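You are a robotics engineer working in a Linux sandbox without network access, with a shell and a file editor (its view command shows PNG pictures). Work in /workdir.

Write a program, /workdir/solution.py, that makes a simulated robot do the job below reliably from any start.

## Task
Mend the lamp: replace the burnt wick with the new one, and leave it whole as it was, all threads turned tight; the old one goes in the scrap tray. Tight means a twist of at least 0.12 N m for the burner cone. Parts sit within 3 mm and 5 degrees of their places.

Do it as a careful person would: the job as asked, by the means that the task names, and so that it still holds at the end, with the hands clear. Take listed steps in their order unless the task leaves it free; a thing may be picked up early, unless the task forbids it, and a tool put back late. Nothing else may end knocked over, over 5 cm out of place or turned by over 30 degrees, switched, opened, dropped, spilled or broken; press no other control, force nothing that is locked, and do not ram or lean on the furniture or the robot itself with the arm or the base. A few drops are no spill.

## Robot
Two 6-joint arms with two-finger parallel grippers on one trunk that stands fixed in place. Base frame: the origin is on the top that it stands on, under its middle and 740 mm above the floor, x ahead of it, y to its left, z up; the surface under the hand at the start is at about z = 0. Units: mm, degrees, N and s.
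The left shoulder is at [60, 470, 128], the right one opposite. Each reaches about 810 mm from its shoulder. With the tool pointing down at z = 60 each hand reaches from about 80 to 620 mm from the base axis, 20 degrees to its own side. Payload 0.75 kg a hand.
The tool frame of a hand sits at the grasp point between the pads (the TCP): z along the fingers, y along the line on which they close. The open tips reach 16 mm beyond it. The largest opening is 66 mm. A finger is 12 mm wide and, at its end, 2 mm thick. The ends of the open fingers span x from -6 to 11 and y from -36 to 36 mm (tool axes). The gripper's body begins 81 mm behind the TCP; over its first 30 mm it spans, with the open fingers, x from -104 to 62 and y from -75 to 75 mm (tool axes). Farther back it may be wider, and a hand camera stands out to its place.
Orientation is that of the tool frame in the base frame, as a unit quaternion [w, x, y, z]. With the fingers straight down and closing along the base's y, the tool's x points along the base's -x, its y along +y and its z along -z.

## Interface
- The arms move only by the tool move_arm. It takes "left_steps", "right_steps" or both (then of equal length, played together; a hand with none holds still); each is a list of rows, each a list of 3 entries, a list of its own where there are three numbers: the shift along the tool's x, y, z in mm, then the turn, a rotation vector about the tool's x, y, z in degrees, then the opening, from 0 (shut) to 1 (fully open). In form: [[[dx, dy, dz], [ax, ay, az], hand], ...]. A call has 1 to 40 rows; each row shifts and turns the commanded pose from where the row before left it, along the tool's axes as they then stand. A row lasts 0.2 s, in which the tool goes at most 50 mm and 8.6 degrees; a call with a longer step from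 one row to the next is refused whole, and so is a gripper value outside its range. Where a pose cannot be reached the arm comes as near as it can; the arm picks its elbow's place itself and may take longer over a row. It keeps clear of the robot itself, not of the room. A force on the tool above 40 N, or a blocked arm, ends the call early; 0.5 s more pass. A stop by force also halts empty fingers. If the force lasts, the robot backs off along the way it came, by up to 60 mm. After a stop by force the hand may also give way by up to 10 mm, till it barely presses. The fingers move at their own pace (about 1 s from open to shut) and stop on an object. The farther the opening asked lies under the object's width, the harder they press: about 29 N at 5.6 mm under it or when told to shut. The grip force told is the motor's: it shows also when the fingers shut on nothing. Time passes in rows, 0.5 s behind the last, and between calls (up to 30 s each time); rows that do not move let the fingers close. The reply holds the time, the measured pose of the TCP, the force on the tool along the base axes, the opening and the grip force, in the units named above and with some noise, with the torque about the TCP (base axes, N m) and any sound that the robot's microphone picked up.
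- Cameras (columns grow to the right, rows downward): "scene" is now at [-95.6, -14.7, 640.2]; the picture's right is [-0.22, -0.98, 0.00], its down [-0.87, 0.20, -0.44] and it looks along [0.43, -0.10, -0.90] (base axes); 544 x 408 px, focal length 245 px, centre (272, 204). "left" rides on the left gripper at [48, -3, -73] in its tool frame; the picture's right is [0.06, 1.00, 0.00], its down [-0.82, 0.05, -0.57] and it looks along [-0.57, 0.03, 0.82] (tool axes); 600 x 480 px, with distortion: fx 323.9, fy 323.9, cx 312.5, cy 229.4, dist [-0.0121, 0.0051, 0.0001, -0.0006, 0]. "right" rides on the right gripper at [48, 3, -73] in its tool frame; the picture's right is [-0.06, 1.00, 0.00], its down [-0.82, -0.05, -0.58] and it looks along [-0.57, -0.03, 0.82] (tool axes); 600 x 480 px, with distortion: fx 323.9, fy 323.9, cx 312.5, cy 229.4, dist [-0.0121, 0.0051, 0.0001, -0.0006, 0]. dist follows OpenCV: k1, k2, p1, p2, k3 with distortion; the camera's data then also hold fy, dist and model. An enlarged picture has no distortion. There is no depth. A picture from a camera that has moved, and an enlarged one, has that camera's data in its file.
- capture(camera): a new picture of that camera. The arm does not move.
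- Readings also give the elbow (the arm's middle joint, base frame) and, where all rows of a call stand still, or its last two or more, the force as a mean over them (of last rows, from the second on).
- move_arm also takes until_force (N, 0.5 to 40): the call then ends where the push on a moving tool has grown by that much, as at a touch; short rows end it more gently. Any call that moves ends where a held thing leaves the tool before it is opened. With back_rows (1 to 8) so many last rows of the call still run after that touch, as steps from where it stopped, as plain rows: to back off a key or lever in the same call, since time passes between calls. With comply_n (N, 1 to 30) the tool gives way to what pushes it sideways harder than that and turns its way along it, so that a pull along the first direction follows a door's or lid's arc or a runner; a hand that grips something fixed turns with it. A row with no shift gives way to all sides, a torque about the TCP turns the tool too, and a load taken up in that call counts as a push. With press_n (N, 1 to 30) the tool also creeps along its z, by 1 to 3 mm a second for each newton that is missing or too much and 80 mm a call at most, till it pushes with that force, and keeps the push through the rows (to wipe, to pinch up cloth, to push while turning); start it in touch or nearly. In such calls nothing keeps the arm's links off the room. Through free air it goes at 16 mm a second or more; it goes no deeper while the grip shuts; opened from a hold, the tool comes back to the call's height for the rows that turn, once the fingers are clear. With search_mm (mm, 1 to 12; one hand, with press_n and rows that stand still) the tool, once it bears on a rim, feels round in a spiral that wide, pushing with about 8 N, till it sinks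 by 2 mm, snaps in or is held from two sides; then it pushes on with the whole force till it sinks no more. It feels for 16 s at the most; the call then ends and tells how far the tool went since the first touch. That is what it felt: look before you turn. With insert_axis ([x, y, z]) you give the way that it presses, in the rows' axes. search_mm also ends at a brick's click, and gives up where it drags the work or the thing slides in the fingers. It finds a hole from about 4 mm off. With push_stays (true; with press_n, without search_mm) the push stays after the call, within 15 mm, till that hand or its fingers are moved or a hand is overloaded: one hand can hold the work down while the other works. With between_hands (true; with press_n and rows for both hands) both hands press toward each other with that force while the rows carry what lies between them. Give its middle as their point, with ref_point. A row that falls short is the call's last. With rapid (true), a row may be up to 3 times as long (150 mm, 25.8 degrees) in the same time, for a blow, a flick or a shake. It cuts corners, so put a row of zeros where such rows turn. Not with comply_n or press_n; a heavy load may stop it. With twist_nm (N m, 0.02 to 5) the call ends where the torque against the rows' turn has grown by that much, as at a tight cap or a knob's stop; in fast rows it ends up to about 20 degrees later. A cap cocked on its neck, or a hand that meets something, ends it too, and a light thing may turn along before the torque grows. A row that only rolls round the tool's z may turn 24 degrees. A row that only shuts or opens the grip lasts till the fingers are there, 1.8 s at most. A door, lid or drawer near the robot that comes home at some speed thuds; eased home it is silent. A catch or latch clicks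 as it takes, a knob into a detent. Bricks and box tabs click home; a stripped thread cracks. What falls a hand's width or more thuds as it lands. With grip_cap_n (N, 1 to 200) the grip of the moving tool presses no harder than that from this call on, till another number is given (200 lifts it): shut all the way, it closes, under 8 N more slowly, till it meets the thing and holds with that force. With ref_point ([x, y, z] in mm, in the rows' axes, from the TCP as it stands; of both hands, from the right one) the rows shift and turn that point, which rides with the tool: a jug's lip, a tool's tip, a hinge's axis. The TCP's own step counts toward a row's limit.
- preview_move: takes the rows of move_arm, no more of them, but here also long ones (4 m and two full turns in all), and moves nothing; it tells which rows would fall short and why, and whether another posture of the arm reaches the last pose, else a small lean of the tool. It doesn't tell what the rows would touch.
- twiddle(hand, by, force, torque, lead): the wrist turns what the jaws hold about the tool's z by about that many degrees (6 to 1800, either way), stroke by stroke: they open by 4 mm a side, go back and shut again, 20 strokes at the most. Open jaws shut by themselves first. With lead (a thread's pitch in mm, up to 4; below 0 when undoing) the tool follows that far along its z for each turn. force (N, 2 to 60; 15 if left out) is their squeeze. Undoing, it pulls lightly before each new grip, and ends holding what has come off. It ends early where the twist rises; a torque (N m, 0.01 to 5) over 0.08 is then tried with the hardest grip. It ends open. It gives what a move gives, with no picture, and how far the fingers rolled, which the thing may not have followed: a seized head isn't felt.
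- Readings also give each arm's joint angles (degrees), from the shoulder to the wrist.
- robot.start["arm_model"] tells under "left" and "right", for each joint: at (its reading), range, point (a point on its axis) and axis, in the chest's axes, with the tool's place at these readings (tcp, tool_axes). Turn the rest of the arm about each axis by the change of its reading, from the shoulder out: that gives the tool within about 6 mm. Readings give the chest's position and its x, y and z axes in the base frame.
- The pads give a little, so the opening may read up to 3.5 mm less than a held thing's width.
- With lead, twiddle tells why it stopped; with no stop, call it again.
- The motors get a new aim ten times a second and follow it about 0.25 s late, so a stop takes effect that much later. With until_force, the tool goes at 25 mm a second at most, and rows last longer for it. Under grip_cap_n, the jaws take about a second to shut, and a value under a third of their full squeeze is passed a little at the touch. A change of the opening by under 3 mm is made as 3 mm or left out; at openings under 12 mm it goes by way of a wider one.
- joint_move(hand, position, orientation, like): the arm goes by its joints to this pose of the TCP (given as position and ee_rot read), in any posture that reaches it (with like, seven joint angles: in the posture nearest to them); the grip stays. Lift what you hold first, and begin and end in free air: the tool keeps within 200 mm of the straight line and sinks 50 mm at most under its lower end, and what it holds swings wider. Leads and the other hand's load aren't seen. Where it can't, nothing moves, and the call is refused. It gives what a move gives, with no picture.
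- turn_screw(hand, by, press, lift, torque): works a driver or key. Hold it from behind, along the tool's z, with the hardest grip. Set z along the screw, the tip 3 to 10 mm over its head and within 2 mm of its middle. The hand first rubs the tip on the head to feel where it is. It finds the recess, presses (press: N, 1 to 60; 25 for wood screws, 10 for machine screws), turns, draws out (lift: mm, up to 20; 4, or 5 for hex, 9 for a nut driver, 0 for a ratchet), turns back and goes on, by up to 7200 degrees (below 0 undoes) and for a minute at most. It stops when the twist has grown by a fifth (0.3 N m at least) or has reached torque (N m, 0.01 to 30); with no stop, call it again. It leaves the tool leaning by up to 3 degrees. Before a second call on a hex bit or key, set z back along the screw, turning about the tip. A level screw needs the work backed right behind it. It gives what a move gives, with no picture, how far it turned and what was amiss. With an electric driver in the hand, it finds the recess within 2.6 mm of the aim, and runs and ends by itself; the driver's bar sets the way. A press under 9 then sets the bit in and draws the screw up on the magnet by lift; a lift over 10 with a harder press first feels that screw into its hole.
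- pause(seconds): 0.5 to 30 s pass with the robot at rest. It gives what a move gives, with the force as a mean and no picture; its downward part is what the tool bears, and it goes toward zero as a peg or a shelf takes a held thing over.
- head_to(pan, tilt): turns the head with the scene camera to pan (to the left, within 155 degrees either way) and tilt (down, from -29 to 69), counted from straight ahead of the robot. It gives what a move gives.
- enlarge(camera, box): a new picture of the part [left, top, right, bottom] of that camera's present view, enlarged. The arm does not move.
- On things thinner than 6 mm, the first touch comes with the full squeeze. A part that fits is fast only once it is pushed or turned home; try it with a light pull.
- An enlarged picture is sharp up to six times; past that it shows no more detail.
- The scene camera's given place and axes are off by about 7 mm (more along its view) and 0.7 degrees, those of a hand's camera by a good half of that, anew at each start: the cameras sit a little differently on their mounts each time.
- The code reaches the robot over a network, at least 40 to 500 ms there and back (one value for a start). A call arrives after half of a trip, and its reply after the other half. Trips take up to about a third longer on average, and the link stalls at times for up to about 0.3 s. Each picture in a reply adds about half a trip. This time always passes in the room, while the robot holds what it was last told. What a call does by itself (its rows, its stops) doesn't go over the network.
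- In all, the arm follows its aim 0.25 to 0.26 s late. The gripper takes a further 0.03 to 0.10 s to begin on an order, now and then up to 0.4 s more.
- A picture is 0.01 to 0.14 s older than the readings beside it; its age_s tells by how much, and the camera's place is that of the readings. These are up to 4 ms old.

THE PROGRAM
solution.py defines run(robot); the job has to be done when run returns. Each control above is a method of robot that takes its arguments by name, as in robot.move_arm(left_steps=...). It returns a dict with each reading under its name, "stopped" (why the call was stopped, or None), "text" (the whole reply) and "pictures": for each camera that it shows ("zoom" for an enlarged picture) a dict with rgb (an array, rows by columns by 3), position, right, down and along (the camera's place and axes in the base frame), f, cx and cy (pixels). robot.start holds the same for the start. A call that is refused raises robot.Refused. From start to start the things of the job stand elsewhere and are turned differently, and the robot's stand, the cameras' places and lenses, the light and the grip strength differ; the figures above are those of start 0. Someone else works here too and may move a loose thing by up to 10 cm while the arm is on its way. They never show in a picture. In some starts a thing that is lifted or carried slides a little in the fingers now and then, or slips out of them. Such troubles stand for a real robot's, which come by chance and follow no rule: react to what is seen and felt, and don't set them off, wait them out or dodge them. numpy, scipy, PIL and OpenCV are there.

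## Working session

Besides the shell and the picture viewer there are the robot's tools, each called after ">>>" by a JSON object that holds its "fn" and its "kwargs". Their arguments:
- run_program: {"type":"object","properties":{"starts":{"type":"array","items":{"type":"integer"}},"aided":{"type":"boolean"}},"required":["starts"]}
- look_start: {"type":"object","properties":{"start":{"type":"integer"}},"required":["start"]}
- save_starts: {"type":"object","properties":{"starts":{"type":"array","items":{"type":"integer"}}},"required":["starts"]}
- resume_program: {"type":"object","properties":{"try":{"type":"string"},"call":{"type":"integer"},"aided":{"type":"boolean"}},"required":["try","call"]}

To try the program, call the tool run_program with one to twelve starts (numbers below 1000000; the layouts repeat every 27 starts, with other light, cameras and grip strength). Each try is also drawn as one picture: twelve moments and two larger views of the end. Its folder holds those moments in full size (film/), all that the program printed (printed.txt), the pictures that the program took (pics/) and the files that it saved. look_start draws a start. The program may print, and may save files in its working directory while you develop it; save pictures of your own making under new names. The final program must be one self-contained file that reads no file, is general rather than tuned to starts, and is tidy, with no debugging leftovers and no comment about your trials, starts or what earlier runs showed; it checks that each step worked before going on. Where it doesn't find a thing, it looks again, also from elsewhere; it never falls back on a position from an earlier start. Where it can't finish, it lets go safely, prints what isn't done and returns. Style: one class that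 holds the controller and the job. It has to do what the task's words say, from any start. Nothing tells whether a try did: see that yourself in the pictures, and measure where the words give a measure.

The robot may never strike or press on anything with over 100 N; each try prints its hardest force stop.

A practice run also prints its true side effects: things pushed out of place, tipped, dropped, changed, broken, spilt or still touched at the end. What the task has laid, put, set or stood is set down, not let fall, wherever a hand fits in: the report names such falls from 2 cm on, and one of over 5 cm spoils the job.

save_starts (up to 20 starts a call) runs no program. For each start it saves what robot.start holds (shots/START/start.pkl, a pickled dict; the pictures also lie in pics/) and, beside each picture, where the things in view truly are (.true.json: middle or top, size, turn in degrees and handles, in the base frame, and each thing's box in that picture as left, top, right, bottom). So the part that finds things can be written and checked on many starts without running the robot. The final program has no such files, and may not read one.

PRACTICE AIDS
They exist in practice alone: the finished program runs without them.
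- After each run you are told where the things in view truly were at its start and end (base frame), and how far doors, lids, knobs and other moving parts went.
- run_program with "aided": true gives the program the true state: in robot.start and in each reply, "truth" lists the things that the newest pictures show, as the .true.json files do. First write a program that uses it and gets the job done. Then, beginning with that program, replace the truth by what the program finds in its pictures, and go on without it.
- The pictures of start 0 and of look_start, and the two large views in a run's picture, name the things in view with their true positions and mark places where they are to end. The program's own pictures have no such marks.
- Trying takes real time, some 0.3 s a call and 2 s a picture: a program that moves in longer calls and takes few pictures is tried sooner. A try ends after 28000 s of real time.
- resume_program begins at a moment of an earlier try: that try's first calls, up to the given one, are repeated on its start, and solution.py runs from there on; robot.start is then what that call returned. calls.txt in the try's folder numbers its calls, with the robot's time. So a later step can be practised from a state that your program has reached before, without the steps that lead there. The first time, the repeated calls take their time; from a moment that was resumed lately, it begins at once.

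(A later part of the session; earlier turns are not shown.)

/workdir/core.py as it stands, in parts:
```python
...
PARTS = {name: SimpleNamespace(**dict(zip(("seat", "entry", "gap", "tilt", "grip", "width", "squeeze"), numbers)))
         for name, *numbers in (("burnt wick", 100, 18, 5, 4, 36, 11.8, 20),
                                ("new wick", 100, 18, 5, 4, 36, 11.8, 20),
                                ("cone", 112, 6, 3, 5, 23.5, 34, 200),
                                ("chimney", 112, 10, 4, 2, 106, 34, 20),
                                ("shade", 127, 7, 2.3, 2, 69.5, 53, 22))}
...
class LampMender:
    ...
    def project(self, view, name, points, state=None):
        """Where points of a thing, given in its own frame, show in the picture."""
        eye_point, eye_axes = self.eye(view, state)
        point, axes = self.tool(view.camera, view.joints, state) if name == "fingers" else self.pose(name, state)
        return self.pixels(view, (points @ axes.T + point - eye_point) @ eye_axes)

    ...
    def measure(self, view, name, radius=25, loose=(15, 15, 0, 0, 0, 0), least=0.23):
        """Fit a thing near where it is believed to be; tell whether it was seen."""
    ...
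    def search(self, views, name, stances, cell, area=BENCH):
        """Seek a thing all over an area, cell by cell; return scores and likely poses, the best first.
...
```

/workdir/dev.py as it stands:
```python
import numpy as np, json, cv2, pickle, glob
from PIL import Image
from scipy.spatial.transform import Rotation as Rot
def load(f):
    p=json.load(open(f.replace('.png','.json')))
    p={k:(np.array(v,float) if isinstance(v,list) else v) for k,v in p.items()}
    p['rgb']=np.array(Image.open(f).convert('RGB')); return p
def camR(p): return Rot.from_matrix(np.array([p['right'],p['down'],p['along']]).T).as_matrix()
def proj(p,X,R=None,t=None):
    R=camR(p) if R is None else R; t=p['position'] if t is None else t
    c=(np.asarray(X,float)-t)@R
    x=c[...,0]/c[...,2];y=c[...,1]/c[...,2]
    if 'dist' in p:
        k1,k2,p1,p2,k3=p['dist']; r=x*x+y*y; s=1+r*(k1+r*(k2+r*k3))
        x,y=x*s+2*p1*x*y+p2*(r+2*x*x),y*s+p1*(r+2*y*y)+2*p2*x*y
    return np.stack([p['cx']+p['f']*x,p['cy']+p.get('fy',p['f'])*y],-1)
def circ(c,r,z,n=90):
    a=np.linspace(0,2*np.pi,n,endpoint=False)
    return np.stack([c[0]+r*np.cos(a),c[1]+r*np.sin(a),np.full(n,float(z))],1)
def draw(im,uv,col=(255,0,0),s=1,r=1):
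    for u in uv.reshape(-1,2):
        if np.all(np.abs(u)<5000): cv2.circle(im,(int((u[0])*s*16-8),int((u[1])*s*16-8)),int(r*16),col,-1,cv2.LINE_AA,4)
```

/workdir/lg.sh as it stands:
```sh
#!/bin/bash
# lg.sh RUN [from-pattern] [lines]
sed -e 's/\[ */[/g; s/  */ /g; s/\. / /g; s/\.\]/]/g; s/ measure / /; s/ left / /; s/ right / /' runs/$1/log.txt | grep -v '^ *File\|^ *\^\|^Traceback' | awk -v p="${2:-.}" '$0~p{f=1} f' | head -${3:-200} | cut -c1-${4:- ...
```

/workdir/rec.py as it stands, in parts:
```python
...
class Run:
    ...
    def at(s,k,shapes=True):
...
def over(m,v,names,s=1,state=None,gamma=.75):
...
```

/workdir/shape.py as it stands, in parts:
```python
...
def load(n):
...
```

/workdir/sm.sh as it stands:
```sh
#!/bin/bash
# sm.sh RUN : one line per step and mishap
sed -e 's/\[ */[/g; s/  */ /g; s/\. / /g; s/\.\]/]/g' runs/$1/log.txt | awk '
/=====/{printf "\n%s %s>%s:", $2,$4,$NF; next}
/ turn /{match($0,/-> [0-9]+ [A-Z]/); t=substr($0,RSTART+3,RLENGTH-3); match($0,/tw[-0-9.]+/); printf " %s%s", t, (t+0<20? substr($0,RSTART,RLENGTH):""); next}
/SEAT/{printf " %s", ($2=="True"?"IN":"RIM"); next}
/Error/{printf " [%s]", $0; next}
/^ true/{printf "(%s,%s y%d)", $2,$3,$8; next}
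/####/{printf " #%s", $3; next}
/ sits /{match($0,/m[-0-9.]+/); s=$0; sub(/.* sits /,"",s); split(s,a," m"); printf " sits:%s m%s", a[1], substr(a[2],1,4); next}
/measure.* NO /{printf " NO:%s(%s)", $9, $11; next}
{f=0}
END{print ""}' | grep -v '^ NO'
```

```bash
cd /workdir; for d in runs/027_*; do echo "${d#runs/} on: $(grep ' turn [0-9]' $d/log.txt | grep -o 'tw[-0-9.]*' | tr -d 'tw' | tr '\n' ' ')"; grep CURVE $d/log.txt | cut -c7-200; done
```

```text
027_start13 on: 0.07 -0.01 -0.23 0.20 0.28 
first F17 lamp -86.0 -85.0 cone -86.0 -54.0 q-33 | -26 -29 -24 -29 -28 -33 -31 -29 -20 -22 -22 -22 -20 -23 -20 -14 -10 -15 -15 -8 -10 -4
undo1 F14 lamp -85.0 -85.0 cone 70.0 87.0 q-27 | -15 -17 -19 -6 -19 -20 -22 -29 -23 -25 -20 -23 -23 -20 -20 -16 -20 -15
tight F16 lamp -85.0 -85.0 cone 87.0 70.0 q27 | 3 7 10 18 17 13 11 15 8 17 17 20 16 22 19 20 23 34 28
undo2 F22 lamp -85.0 -85.0 cone 70.0 98.0 q-30 | -27 -28 -30 -29 -29 -35 -39 -49 -52 -54 -60 -61 -64 -66 -59 -48 -28 -14 -21 -19
027_start21 on: 0.05 0.10 -0.25 0.23 
first F14 lamp -72.0 -71.0 cone -72.0 -60.0 q-32 | -9 -13 -20 -16 -16 -15 -9 -9 -5 0 -12 -13 -20 -24 -24 -37 -25 -34 -32 -19 -26 -22
undo1 F13 lamp -74.0 -74.0 cone 65.0 84.0 q-28 | -4 -3 -15 -21 -19 -23 -23 -25 -20 -19 -18 -18 -21 -21 -20 -16 -18 -15
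tight F15 lamp -74.0 -75.0 cone 85.0 63.0 q31 | 7 9 8 12 12 12 12 21 18 21 20 22 23 21 24 25 24 19 29 25 32 33
undo2 F18 lamp -75.0 -73.0 cone 63.0 83.0 q-30 | -2 -6 -24 -24 -28 -33 -33 -31 -32 -30 -28 -26 -20 -18 -21 -20 -18 -23 -31 -42
027_start22 on: 0.06 0.12 -0.18 0.18 0.23 
first F20 lamp -97.0 -97.0 cone -97.0 -70.0 q-33 | -4 -11 -19 -26 -33 -22 -33 -27 -34 -31 -30 -28 -22 -23 -29 -24 -25 -15 -13 -16 -17 -10
undo1 F17 lamp -100.0 -100.0 cone 86.0 110.0 q-27 | -19 -18 -21 -23 -35 -33 -33 -23 -29 -27 -24 -21 -17 -17 -14 -15 -16 -13
tight F17 lamp -100.0 -101.0 cone 111.0 85.0 q34 | 3 3 9 11 10 12 4 15 20 20 15 25 14 23 12 26 22 24 17 25 23 22 29 34
undo2 F18 lamp -101.0 -100.0 cone 85.0 109.0 q-31 | -18 -27 -26 -29 -31 -22 -29 -31 -27 -23 -24 -23 -16 -24 -24 -16 -12 -22 -8 -17
027_start35 on: 0.07 0.11 -0.19 0.19 0.19 0.09 -0.20 0.30 
first F15 lamp -72.0 -71.0 cone -72.0 -48.0 q-32 | -11 -4 -5 -9 -16 -21 -27 -26 -26 -29 -28 -24 -21 -26 -21 -20 -20 -17 -15 -13 -13 -10
undo1 F17 lamp -70.0 -69.0 cone 81.0 104.0 q-27 | -14 -22 -25 -23 -30 -22 -24 -25 -23 -25 -19 -22 -21 -18 -14 -16 -15 -11
tight F15 lamp -69.0 -69.0 cone 105.0 82.0 q28 | 8 13 10 16 16 19 18 15 16 20 21 21 24 21 24 30 26 24 29 33
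undo2 F19 lamp -69.0 -69.0 cone 82.0 108.0 q-30 | -8 -18 -25 -25 -26 -28 -27 -25 -27 -25 -27 -24 -26 -22 -19 -18 -16 -13 -16 -12
027_start41 on: 0.04 -0.03 -0.19 0.15 0.21 
first F14 lamp -85.0 -83.0 cone -85.0 -67.0 q-32 | -17 -17 -15 -9 -8 -12 -7 -5 -16 -28 -26 -28 -25 -24 -21 -29 -22 -27 -24 -25 -22 -17
undo1 F16 lamp -85.0 -84.0 cone 72.0 95.0 q-28 | -13 -15 -17 -10 -22 -21 -19 -22 -20 -17 -15 -17 -16 -21 -17 -11 -12 -11
tight F16 lamp -84.0 -85.0 cone 96.0 69.0 q33 | 6 0 9 7 15 11 11 13 15 13 20 18 17 17 25 23 27 18 26 23 23 24 32 33
undo2 F16 lamp -85.0 -84.0 cone 69.0 91.0 q-30 | -3 -6 -14 -21 -20 -18 -25 -22 -27 -24 -25 -25 -23 -24 -22 -21 -22 -16 -21 -18
027_start54 on: 0.09 0.03 -0.23 0.21 
first F17 lamp -74.0 -74.0 cone -75.0 -46.0 q-33 | -4 -5 -16 -25 -24 -20 -26 -23 -23 -24 -19 -18 -19 -15 -18 -13 -13 -13 -9 -13 -10 -3
undo1 F14 lamp -75.0 -75.0 cone 84.0 90.0 q-27 | -20 -11 -17 -8 7 5 -1 1 -13 -6 -12 -18 -22 -25 -28 -25 -26 -28
tight F16 lamp -75.0 -75.0 cone 90.0 84.0 q13 | 12 15 16 24 16 24 25 27 28 36
undo2 F22 lamp -75.0 -73.0 cone 84.0 105.0 q-29 | -22 -43 -54 -45 -57 -43 -26 -34 -36 -37 -41 -31 -31 -16 -26 -17 -16 -23 -36 -40
027_start55 on: 0.06 0.03 -0.26 0.35 
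first F18 lamp -103.0 -103.0 cone -103.0 -73.0 q-32 | -20 -20 -22 -21 -14 -26 -20 -24 -18 -14 -16 -13 -15 -12 -10 -9 -11 -12 -14 -4 -2 0
undo1 F16 lamp -106.0 -105.0 cone 69.0 80.0 q-27 | -12 -6 -14 -8 -3 5 -7 -7 -20 -20 -22 -24 -20 -26 -24 -18 -21 -17
tight F20 lamp -105.0 -105.0 cone 80.0 71.0 q11 | 12 17 21 23 24 25 25 30 31
undo2 F19 lamp -105.0 -105.0 cone 71.0 96.0 q-30 | -8 -16 -19 -18 -23 -25 -21 -26 -23 -23 -21 -19 -17 -10 -17 -15 -16 -17 -13 -12
027_start74 on: 0.05 0.04 0.07 0.05 0.03 0.07 0.06 
first F14 lamp -59.0 -59.0 cone -59.0 -30.0 q-33 | -14 -23 -22 -23 -25 -24 -26 -22 -23 -22 -18 -18 -18 -17 -12 -18 -10 -9 -7 -3 -12 -4
first F14 lamp -28.0 -28.0 cone -121.0 -88.0 q-33 | -7 -8 -7 -9 -8 -11 -6 -11 -7 -13 -8 -13 -13 -6 -6 -8 -8 -13 -10 -11 -7 -8
```

```bash
cd /workdir; ./sm.sh 027_start74 | cut -c1-1500
```

```text
c15 shade>table:
c47 chimney>table:
c76 cone>table: 40 T([186,-6] y-59) 227 T([186,-6] y-59) 300 T([186,-6] y-58) 243 T([186,-6] y-58)
c177 burnt>tray:
c211 new>lamp: IN sits:new wick True m0.44
c260 cone>lamp:  #cone sits:cone False m0.15 NO:cone(None) #lamp NO:lamp(m0.43) NO:lamp(m0.28) RIM #lamp NO:lamp(m0.25) RIM NO:lamp(m0.10) #lamp NO:lamp(m0.43) NO:lamp(m0.34) RIM RIM  #lamp NO:lamp(m0.42) NO:lamp(m0.37) RIM #lamp NO:lamp(m0.38) NO:lamp(m0.32) IN 280 T([165,36] y-27) 279 T([165,36] y-27) 280 T([165,36] y-27) 279 T([165,36] y-27) 280 T([166,35] y-27) 279 T([166,34] y-28) 280 T([166,34] y-28) #cone NO:lamp(m0.42) NO:lamp(m0.39) 40 T([166,34] y-28) 228 T([166,34] y-28) 299 T([166,34] y-28) 243 T([163,32] y-24) RIM #lamp NO:lamp(m0.38) NO:lamp(m0.36) RIM RIM
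% ',>place): [ raise RuntimeError(f"the {name} could not be brought to the {place}")] [RuntimeError: the cone could not be brought to the lamp]
```

```bash
cd /workdir; ./lg.sh 027_start74 '=====.*cone lamp' 400 215 | grep -v 'relax\|feel\|choose\|raise \|self\.\|return ' | head -75
```

```text
===== c260 t419 cone lamp
 grasp 0.3 z [-0.0, 0.0, -1.0] hover 40 lift 40
 c262 t426 travel tcp [357.6 -15.1 79.7] err [-1.2 2.7 6.2] F [0.4, 2.5, 5.7] Tz 0.01 w 65.8 q [58 42 55 -1 82 -4]
 c263 t426 shot 44 rec 103 cone ok m0.66 q0.67 s1 [358.6 -17.7 0 ] d[-0.2 -0 0 ] true [358 -16] z0 tilt 0 yaw -46.0
 c266 t429 move*3 tcp [358.8 -17.9 72.3] err [0.2 -0.2 -1.2] F [0.7, 2.1, 4.2] Tz -0.04 w 65.8 q [57 42 56 -2 82 -4]
 c267 t429 shot 45 rec 105 cone ok m0.67 q0.67 s0 [358.7 -17.7 0 ] d[0 0 -0] true [358 -16] z0 tilt 0 yaw -46.0
 c273 t437 move*5 tcp [358.3 -17.5 33.4] err [-0.4 0.2 -0.1] F [-0.4, -2.7, -2.1] Tz 0.05 w 57.8 q [58 44 60 -2 76 -3]
 c274 t437 shot 46 rec 107 cone ok m0.50 q0.50 s1 [358.6 -17.8 0 ] d[-0.1 -0.1 -0 ] true [358 -16] z0 tilt 0 yaw -46.0
 c276 t440 squeeze 25.4 tcp [358 -17.7 32.7] F [-0.2, 1.1, 2.1] Tz 0.03 w 32.0 q [58 44 60 -2 76 -3]
 c277 t442 move*1 tcp [357.8 -19.8 59.2] err [-0.1 -2.1 -13.5] F [-0.9, -1.0, -8.2] Tz 0.0 w 32.0 q [57 43 56 -1 82 -4]
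 !! call 278 move_arm | stopped in row 7 (right hand): the held thing the tool; the commanded pose is now the measured one | joints allow a turn about the tool's z of: [220.0, -130.0] stopped in row 7 (right hand): 
 #### recover cone
 c281 t451 move*1 tcp [322.9 -47.8 259.8] err [-0.2 -0.6 1.3] F [-13.2, -21.1, -13.4] Tz -0.04 w 20.1 q [59 37 29 -2 114 -46]
 c283 t455 travel tcp [182.7 -18.3 234.1] err [1 2.6 -8 ] F [7.1, 22.4, 9.1] Tz -0.01 w 66.0 q [76 24 55 -1 101 -1]
 c284 t455 shot 47 rec 110 lamp ok m0.64 q0.64 s0 [186 -6.5 0.1] d[0.4 -0.1 -0 ] true [186 -6] z0 tilt 0 yaw -58.0
 c284 t455 shot 47 sits cone False m0.15 q0.25 s10 d[1 -3.1 -1.5 1.6 0.9 0 ] true [394 -126] z-2 tilt 90 yaw 47.0 | true [186 -6] z0 tilt 0 yaw -58.0
 c285 t459 travel tcp [225 -414.2 361.9] err [-4.2 -5.8 1.9] F [7.3, 4.2, 7.2] Tz 0.08 w 66.0 q [18 -29 91 -1 116 -2]
 c287 t462 travel tcp [206.6 365.6 360.6] err [-0.8 -1.2 0.6] F [-3.5, 2.9, -5.9] Tz -0.01 w 66.0 q [-35 -29 91 2 117 3]
 c289 t465 travel tcp [137.5 309.9 359.2] err [1.4 3 -0.8] F [2.3, -3.3, 5.7] Tz 0.06 w 66.0 q [-65 -29 92 2 117 4]
 c291 t467 travel tcp [57.9 288.5 360.1] err [-2.1 -1.6 0.1] F [0.7, 4.9, -8.2] Tz -0.06 w 66.0 q [-90 -28 91 1 117 3]
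 c294 t471 travel tcp [137.8 -307.6 361.2] err [1.7 -0.9 1.2] F [-1.0, -5.1, -9.7] Tz -0.02 w 66.0 q [65 -27 90 -2 117 -1]
 c296 t474 travel tcp [57 -291.5 360.5] err [-3 -1.6 0.5] F [2.1, 6.0, 9.8] Tz 0.07 w 66.0 q [92 -28 90 -1 117 -0]
 search cone 6s [(np.float64(0.69), [387.0, -136.0, 0.0]), (np.float64(0.67), [396.0, -124.0, -0.0]), (np.float64(0.67), [406.0, -144.0, -0.0]), (np.float64(0.65), [230.0, -139.0, 0.0])]
 search cone 14s [(np.float64(1.05), [381.0, -121.0, 17.0]), (np.float64(1.05), [399.0, -143.0, 17.0]), (np.float64(1.05), [406.0, -153.0, 17.0]), (np.float64(1.05), [391.0, -131.0, 17.0])]
 c298 t474 shot 53 rec 117 scene cone ok m0.71 q0.72 s0 [382 -121.2 16.7] d[0.5 -0.6 -0 ] true [394 -126] z-2 tilt 90 yaw 47.0
 c298 t474 shot 51 rec 118 cone ok m0.56 q0.57 s3 [381.7 -122 16.7] d[-0.3 -0.8 -0 ] true [394 -126] z-2 tilt 90 yaw 47.0
 c298 t474 shot 49 rec 119 cone ok m0.56 q0.58 s7 [383.5 -123 16.7] d[1.9 -0.9 -0 ] true [394 -126] z-2 tilt 90 yaw 47.0
 c298 t474 shot 50 rec 120 cone NO None [383.5 -123 16.7] d[0 0 0] true [394 -126] z-2 tilt 90 yaw 47.0
 c298 t474 shot 48 rec 121 cone ok m0.65 q0.65 s1 [384.1 -123.6 16.7] d[0.5 -0.6 -0 ] true [394 -126] z-2 tilt 90 yaw 47.0
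 c298 t474 shot 52 rec 122 cone ok m0.49 q0.50 s4 [384.7 -122.8 16.7] d[0.6 0.7 0 ] true [394 -126] z-2 tilt 90 yaw 47.0
 grasp 11.2 z [-0.4, 0.35, -0.85] hover 40 lift 40
 c300 t498 travel tcp [229.4 408.9 360.1] err [0.2 0.3 0.1] F [2.8, -2.6, 3.6] Tz -0.03 w 66.0 q [-20 -29 92 2 116 3]
 c301 t505 travel tcp [412.1 -142.9 65.1] err [3 1.5 -2.4] F [-4.2, -3.4, 2.8] Tz 0.25 w 66.0 q [32 35 75 29 81 64]
 c302 t505 shot 54 rec 124 cone ok m0.34 q0.35 s2 [386.9 -114.1 16.7] d[2.2 8.7 -0 ] true [394 -126] z-2 tilt 90 yaw 47.0
 c304 t507 move*2 tcp [411.5 -134.1 68 ] err [-0.4 1 0.5] F [-4.6, -2.4, 1.8] Tz 0.09 w 66.0 q [33 37 73 29 82 65]
 c305 t507 shot 55 rec 126 cone ok m0.43 q0.43 s1 [384.2 -117.6 16.7] d[-2.7 -3.4 -0 ] true [394 -126] z-2 tilt 90 yaw 47.0
 c307 t512 move*1 tcp [407.8 -139.7 28 ] err [0.1 0.5 0.5] F [2.5, 1.4, 5.3] Tz 0.19 w 58.0 q [32 38 78 30 76 61]
 c308 t512 shot 56 rec 128 cone ok m0.35 q0.37 s6 [384.6 -117.7 16.7] d[0.5 -0.1 -0 ] true [394 -126] z-2 tilt 90 yaw 47.0
 c310 t515 squeeze 25.8 tcp [408.4 -140.2 29.3] F [-2.1, -1.2, 1.8] Tz 0.04 w 32.5 q [32 38 78 30 76 61]
 c311 t517 move*1 tcp [407.3 -141 59.6] err [-1.1 -0.8 -9.7] F [3.5, 2.7, -7.0] Tz -0.05 w 32.5 q [33 36 75 28 81 65]
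 c312 t523 travel tcp [371.3 -27.3 87.3] err [1.7 0.8 9.5] F [-15.4, -11.7, 0.7] Tz -0.1 w 32.5 q [38 49 58 54 91 -112]
 c313 t523 shot 57 rec 130 cone ok m0.41 q0.43 s8 [355.2 -12.9 54.4] d[-4.8 -0.2 7.7] inhand [16.3 -0.2 35.8] rot [-0.1 -5.7] true [362 -20] z49 tilt 179 yaw -138.0
 c314 t526 move*1 tcp [373.7 -33 43.1] err [-0.2 -1.1 -1.8] F [-0.3, -0.3, 2.4] Tz 0.19 w 32.5 q [39 51 60 48 86 -114]
 c321 t535 move*1 tcp [372.3 -28.9 78.8] err [-0.6 -0.6 -10.8] F [-0.9, 0.3, -7.7] Tz -0.3 w 50.5 q [39 49 59 50 89 -111]
 c323 t536 shot 58 rec 132 cone ok m0.25 q0.25 s0 [359.7 -13.8 -0 ] d[0.8 2.6 -0 ] true [365 -22] z-1 tilt 176 yaw -139.0
 grasp 0.4 z [-0.0, 0.0, -1.0] hover 40 lift 40
 c325 t543 travel tcp [360.5 -13.8 75.6] err [0.8 -0 2.1] F [9.9, 15.0, -0.3] Tz -0.01 w 65.5 q [58 44 52 -2 84 -8]
 c326 t543 shot 59 rec 134 cone ok m0.29 q0.30 s2 [377.5 -24.4 -0 ] d[17.9 -10.6 -0 ] true [365 -22] z-1 tilt 176 yaw -139.0
 c330 t548 move*4 tcp [376.3 -23.1 73.5] err [-1.3 1.3 0 ] F [2.4, 5.8, 5.0] Tz -0.01 w 65.5 q [56 44 52 -1 83 -11]
 c331 t548 shot 60 rec 136 cone ok m0.32 q0.32 s0 [374.8 -21.7 -0 ] d[-2.7 2.7 -0 ] true [365 -22] z-1 tilt 176 yaw -139.0
 c335 t554 move*3 tcp [375.4 -22.2 33.2] err [0.7 -0.5 -0.3] F [-11.3, -15.9, 0.0] Tz -0.06 w 57.5 q [56 46 56 -2 77 -11]
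 c336 t554 shot 61 rec 138 cone ok m0.26 q0.26 s0 [377.1 -22.1 -0 ] d[2.3 -0.4 -0 ] true [365 -22] z-1 tilt 176 yaw -139.0
 c338 t556 squeeze 26.3 tcp [374.3 -22 32.7] F [-10.2, -14.5, 0.2] Tz 0.0 w 32.5 q [56 46 56 -1 78 -11]
 c339 t558 move*1 tcp [373.4 -23.6 60.9] err [-0.9 -1.6 -11.8] F [3.0, 4.6, -6.6] Tz -0.03 w 32.5 q [56 45 53 -2 83 -10]
 c340 t564 travel tcp [88.4 -94.8 209.5] err [0.3 -4.8 2.7] F [1.2, 15.0, 5.6] Tz -0.03 w 32.0 q [88 4 89 -3 86 -134]
 c341 t564 shot 62 rec 140 cone ok m0.27 q0.31 s16 [96 -89.3 186.1] d[10 0.3 -9 ] inhand [8.6 0.3 23.7] rot [0.3 0.8] true [92 -86] z178 tilt 178 yaw 25.0
 c342 t567 travel tcp [178.4 -10 192.4] err [-1.8 2.3 4.5] F [-4.8, -18.3, -7.9] Tz 0.03 w 32.0 q [77 24 64 -1 91 -145]
 c343 t567 shot 63 rec 142 lamp ok m0.61 q0.62 s3 [187.7 -8.1 0.1] d[0.7 -0.8 0 ] true [186 -6] z0 tilt 0 yaw -58.0
 c346 t571 move*3 tcp [180.8 -13.2 189.2] err [-0.1 -0.1 1.4] F [-1.7, -4.0, -8.0] Tz -0.03 w 32.0 q [76 25 63 -2 93 -145]
 #### recover lamp
 c349 t577 move*1 tcp [180.7 -10.8 245.9] err [0.6 1.9 -12.6] F [-5.7, -20.9, -11.4] Tz 0.01 w 32.0 q [76 26 50 -2 104 -145]
 c350 t586 travel tcp [228.7 -412.2 359.4] err [-0.4 -3.8 -0.6] F [6.9, 4.1, 8.4] Tz -0.01 w 32.0 q [20 -27 90 -1 117 -2]
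 c352 t588 travel tcp [207.8 365.5 360.6] err [0.4 -1.4 0.6] F [-3.9, 4.3, -9.4] Tz -0.05 w 66.0 q [-35 -28 91 1 117 4]
 c354 t591 travel tcp [136.7 308.2 359.7] err [0.7 1.2 -0.3] F [4.1, -4.5, 3.5] Tz -0.06 w 66.0 q [-65 -29 92 2 116 3]
 c356 t593 travel tcp [59.9 289.2 359.7] err [-0.1 -0.9 -0.3] F [1.8, 4.2, -7.0] Tz 0.07 w 66.0 q [-90 -28 91 2 117 4]
 search lamp 9s [(np.float64(0.8), [186.0, -7.0, -0.0]), (np.float64(0.8), [178.0, 15.0, -0.0]), (np.float64(0.78), [216.0, -10.0, 0.0]), (np.float64(0.32), [242.0, 379.0, -0.0])]
 c358 t593 shot 67 rec 147 scene lamp ok m0.56 q0.56 s0 [186.1 -7 -0 ] d[0 0.1 -0 ] true [186 -6] z0 tilt 0 yaw -58.0
 c358 t593 shot 66 rec 148 lamp ok m0.47 q0.48 s1 [186.1 -7.1 -0 ] d[-0 -0.1 -0 ] true [186 -6] z0 tilt 0 yaw -58.0
 c358 t593 shot 65 rec 149 lamp NO m0.43 q0.44 s2 [186.1 -7.1 -0 ] d[0 0 0] true [186 -6] z0 tilt 0 yaw -58.0
 c358 t593 shot 64 rec 150 lamp NO m0.28 q0.46 s3 [186.1 -7.1 -0 ] d[0 0 0] true [186 -6] z0 tilt 0 yaw -58.0
 c359 t606 travel tcp [228.8 411.2 359.3] err [-0.4 2.6 -0.7] F [2.9, -3.5, 5.5] Tz 0.04 w 66.0 q [-19 -29 92 2 116 4]
 c360 t610 travel tcp [182.9 -18.9 240.7] err [0.6 2.7 -1.3] F [-3.9, -18.8, -8.8] Tz -0.03 w 32.0 q [76 24 54 -2 101 -1]
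 c361 t610 shot 68 rec 152 lamp ok m0.59 q0.59 s0 [186.3 -7.4 -0 ] d[0.2 -0.2 -0 ] true [186 -6] z0 tilt 0 yaw -58.0
 c362 t619 travel tcp [78.7 -95.9 195 ] err [-1.3 0.1 -2.8] F [1.6, 13.8, 3.7] Tz -0.02 w 32.0 q [88 5 91 -1 85 -134]
 c363 t619 shot 69 rec 154 cone ok m0.35 q0.36 s3 [84.9 -91 175.1] d[-0.2 -0.1 -4.1] inhand [8.5 0.2 19.6] rot [0.4 -1.8] true [85 -89] z168 tilt 178 yaw 24.0
```

View /workdir/runs/027_start74/film.png

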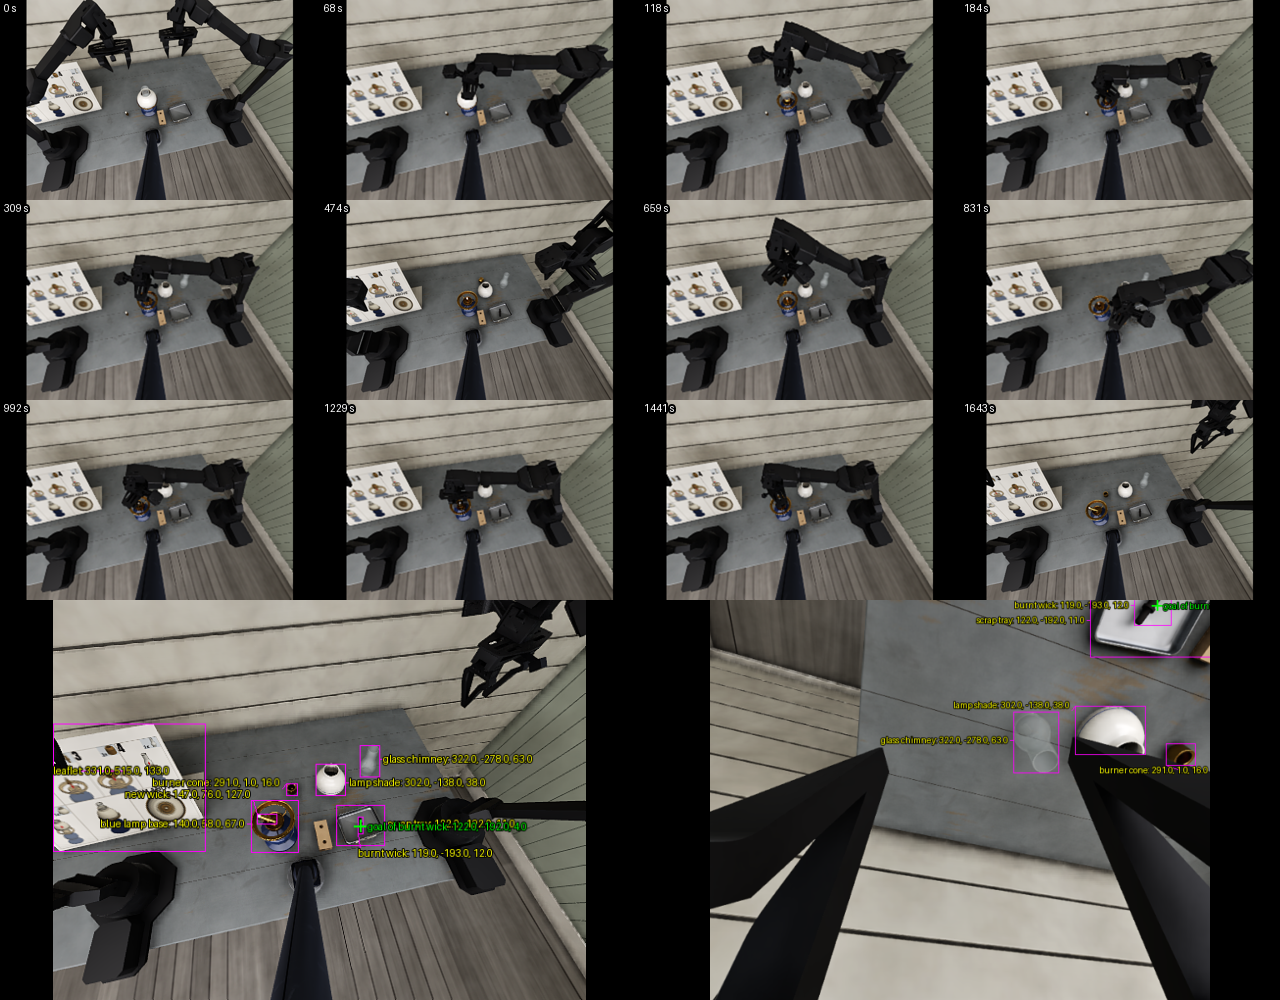

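```bash
cd /workdir; cat > t16.py <<'E'
from rec import *
R=Run('027_start74'); ims=[]
for k in (121,118,124,126,128,130,132,134,136,140,103,105):
    m,v,r=R.at(k+1 if R.recs[k+1]['shot']==R.recs[k]['shot'] else k)
    m.measure(v,'cone',40)
    c=m.project(v,'cone',np.array([[0,0,16.]]))[0]
    im=over(m,v,['cone'],s=2); x,y=np.clip((c*2).astype(int),150,np.array(im.shape[1::-1])-150)
    raw=over(m,v,[],s=2)
    ims.append(cv2.putText(im[y-150:y+150,x-150:x+150].copy(),str(r['shot']),(5,20),0,.6,(255,255,0),2))
from PIL import Image
Image.fromarray(np.vstack([np.hstack(ims[i:i+4]) for i in (0,4,8)])).save('v.png')
E
python3 t16.py
```

```text
(no output)
```

View /workdir/v.png

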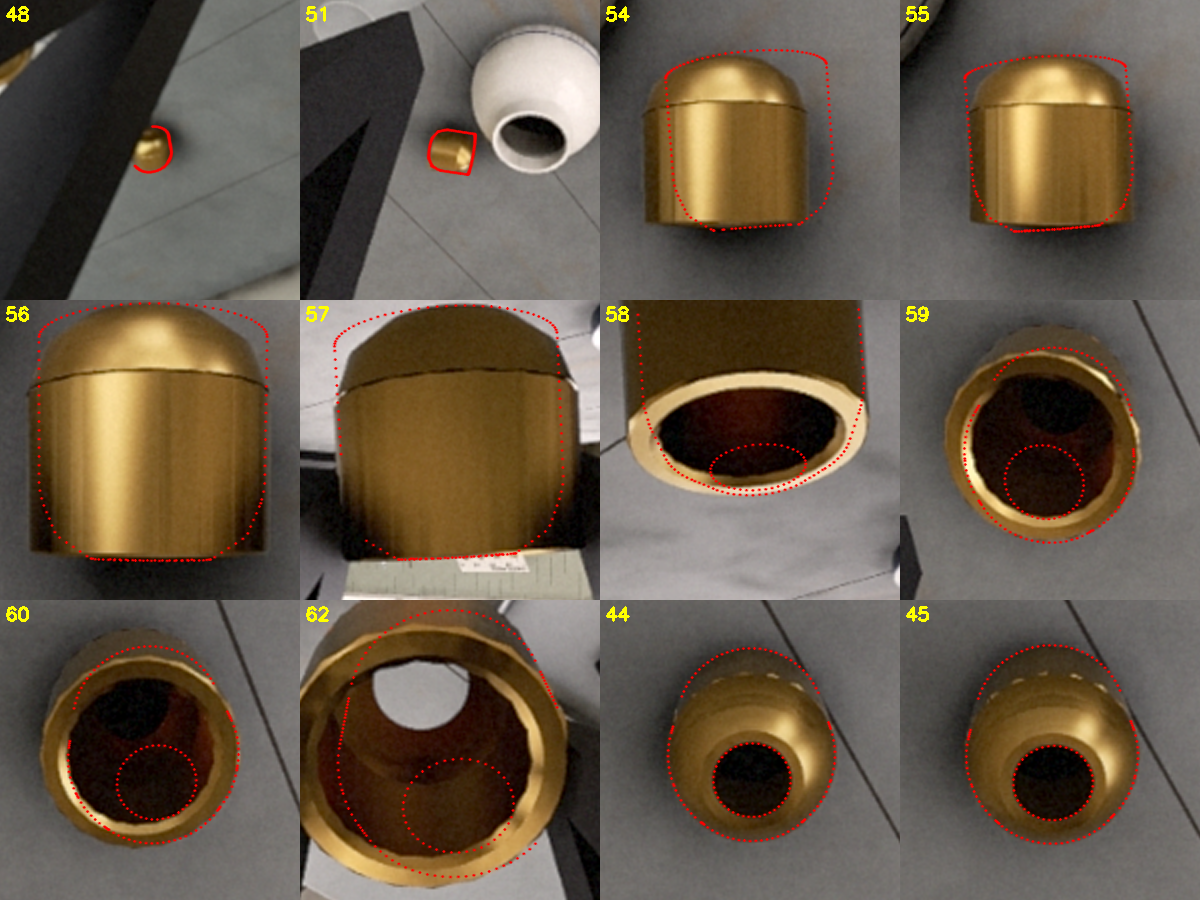

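```bash
cd /workdir; cat runs/0*/printed.txt 2>/dev/null | grep '^The ' | grep -v mended | sort | uniq -c | sort -rn; ls -d runs/0* | wc -l; cat > t17.py <<'E'
from rec import *
import sys,glob,re
rows={}
for d in sorted(sum((glob.glob('runs/%s*'%p) for p in sys.argv[1:]),[])):
    if d.endswith('027_start74'): continue
    L=pickle.load(open(d+'/log.pkl','rb')); recs=L['records']
    for l in open(d+'/log.txt'):
        m=re.search(r'rec (\d+) \w+ measure (.*) (ok|NO) m([-0-9.]+)',l)
        if not m: continue
        r=recs[int(m[1])]; name=m[2]
        if name not in PARTS: continue
        a,k=r['args'][1:]; th=r['self']['things'][name]
        if 'least' in k: continue
        kind='held' if th.hand else 'r%d'%a[0]+(' lying' if th.axes[2,2]<.7 else '')
        rows.setdefault((name,kind),[]).append(float(m[4]))
for k in sorted(rows): a=np.sort(rows[k]); print(k,len(a),a[:8],np.median(a))
E
python3 t17.py 023 024 025 026 027
```

```text
     12 The tray is not where it was
      9 The lamp is not where it was
      6 The lamp or something else has stopped the right hand
      6 The chimney has slipped out of the fingers
      5 The shade is not where it was
      2 The shade has slipped out of the fingers
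      1 The new wick has slipped out of the fingers
      1 The new wick does not show in its seat
      1 The cone has slipped out of the fingers
      1 The cone does not show in its seat
      1 The cone does not get tight
      1 The chimney is not where it was
113
('burnt wick', 'held') 77 [0.35 0.35 0.35 0.37 0.38 0.41 0.42 0.42] 0.49
('burnt wick', 'r12') 9 [0.68 0.69 0.7  0.71 0.72 0.73 0.74 0.75] 0.72
('burnt wick', 'r25') 20 [0.6  0.63 0.65 0.66 0.66 0.66 0.66 0.67] 0.685
('burnt wick', 'r70') 9 [0.55 0.61 0.61 0.63 0.63 0.65 0.67 0.68] 0.63
('chimney', 'held') 124 [0.27 0.28 0.3  0.3  0.31 0.32 0.32 0.32] 0.4
('chimney', 'r12') 52 [0.36 0.38 0.39 0.4  0.4  0.41 0.41 0.42] 0.45
('chimney', 'r12 lying') 1 [0.52] 0.52
('chimney', 'r25') 108 [0.08 0.38 0.38 0.39 0.39 0.4  0.41 0.41] 0.47
('chimney', 'r25 lying') 1 [0.45] 0.45
('chimney', 'r70') 52 [0.37 0.37 0.42 0.42 0.42 0.42 0.42 0.42] 0.46499999999999997
('chimney', 'r70 lying') 1 [0.45] 0.45
('cone', 'held') 114 [0.35 0.36 0.36 0.38 0.38 0.4  0.4  0.41] 0.48
('cone', 'r12') 55 [0.47 0.47 0.47 0.48 0.48 0.49 0.49 0.49] 0.51
('cone', 'r25') 110 [0.6  0.6  0.61 0.61 0.61 0.62 0.62 0.62] 0.67
('cone', 'r70') 55 [0.6  0.61 0.61 0.61 0.62 0.62 0.62 0.62] 0.66
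('new wick', 'held') 63 [0.29 0.3  0.31 0.33 0.34 0.34 0.35 0.35] 0.41
('new wick', 'r12') 54 [0.35 0.46 0.49 0.5  0.52 0.54 0.54 0.54] 0.6
('new wick', 'r12 lying') 4 [0.49 0.51 0.54 0.58] 0.525
('new wick', 'r25') 57 [0.33 0.38 0.53 0.53 0.55 0.56 0.56 0.56] 0.65
('new wick', 'r25 lying') 6 [0.58 0.58 0.58 0.6  0.63 0.66] 0.59
('new wick', 'r70') 55 [0.47 0.53 0.54 0.54 0.54 0.55 0.55 0.56] 0.65
('new wick', 'r70 lying') 4 [0.56 0.56 0.6  0.63] 0.5800000000000001
('shade', 'held') 168 [0.32 0.35 0.38 0.39 0.39 0.4  0.4  0.4 ] 0.67
('shade', 'r12') 50 [0.67 0.7  0.7  0.7  0.71 0.71 0.71 0.72] 0.74
('shade', 'r25') 106 [0.51 0.53 0.67 0.7  0.72 0.74 0.74 0.74] 0.78
('shade', 'r70') 54 [-0.    0.   -0.    0.11  0.73  0.73  0.73  0.74] 0.78
```

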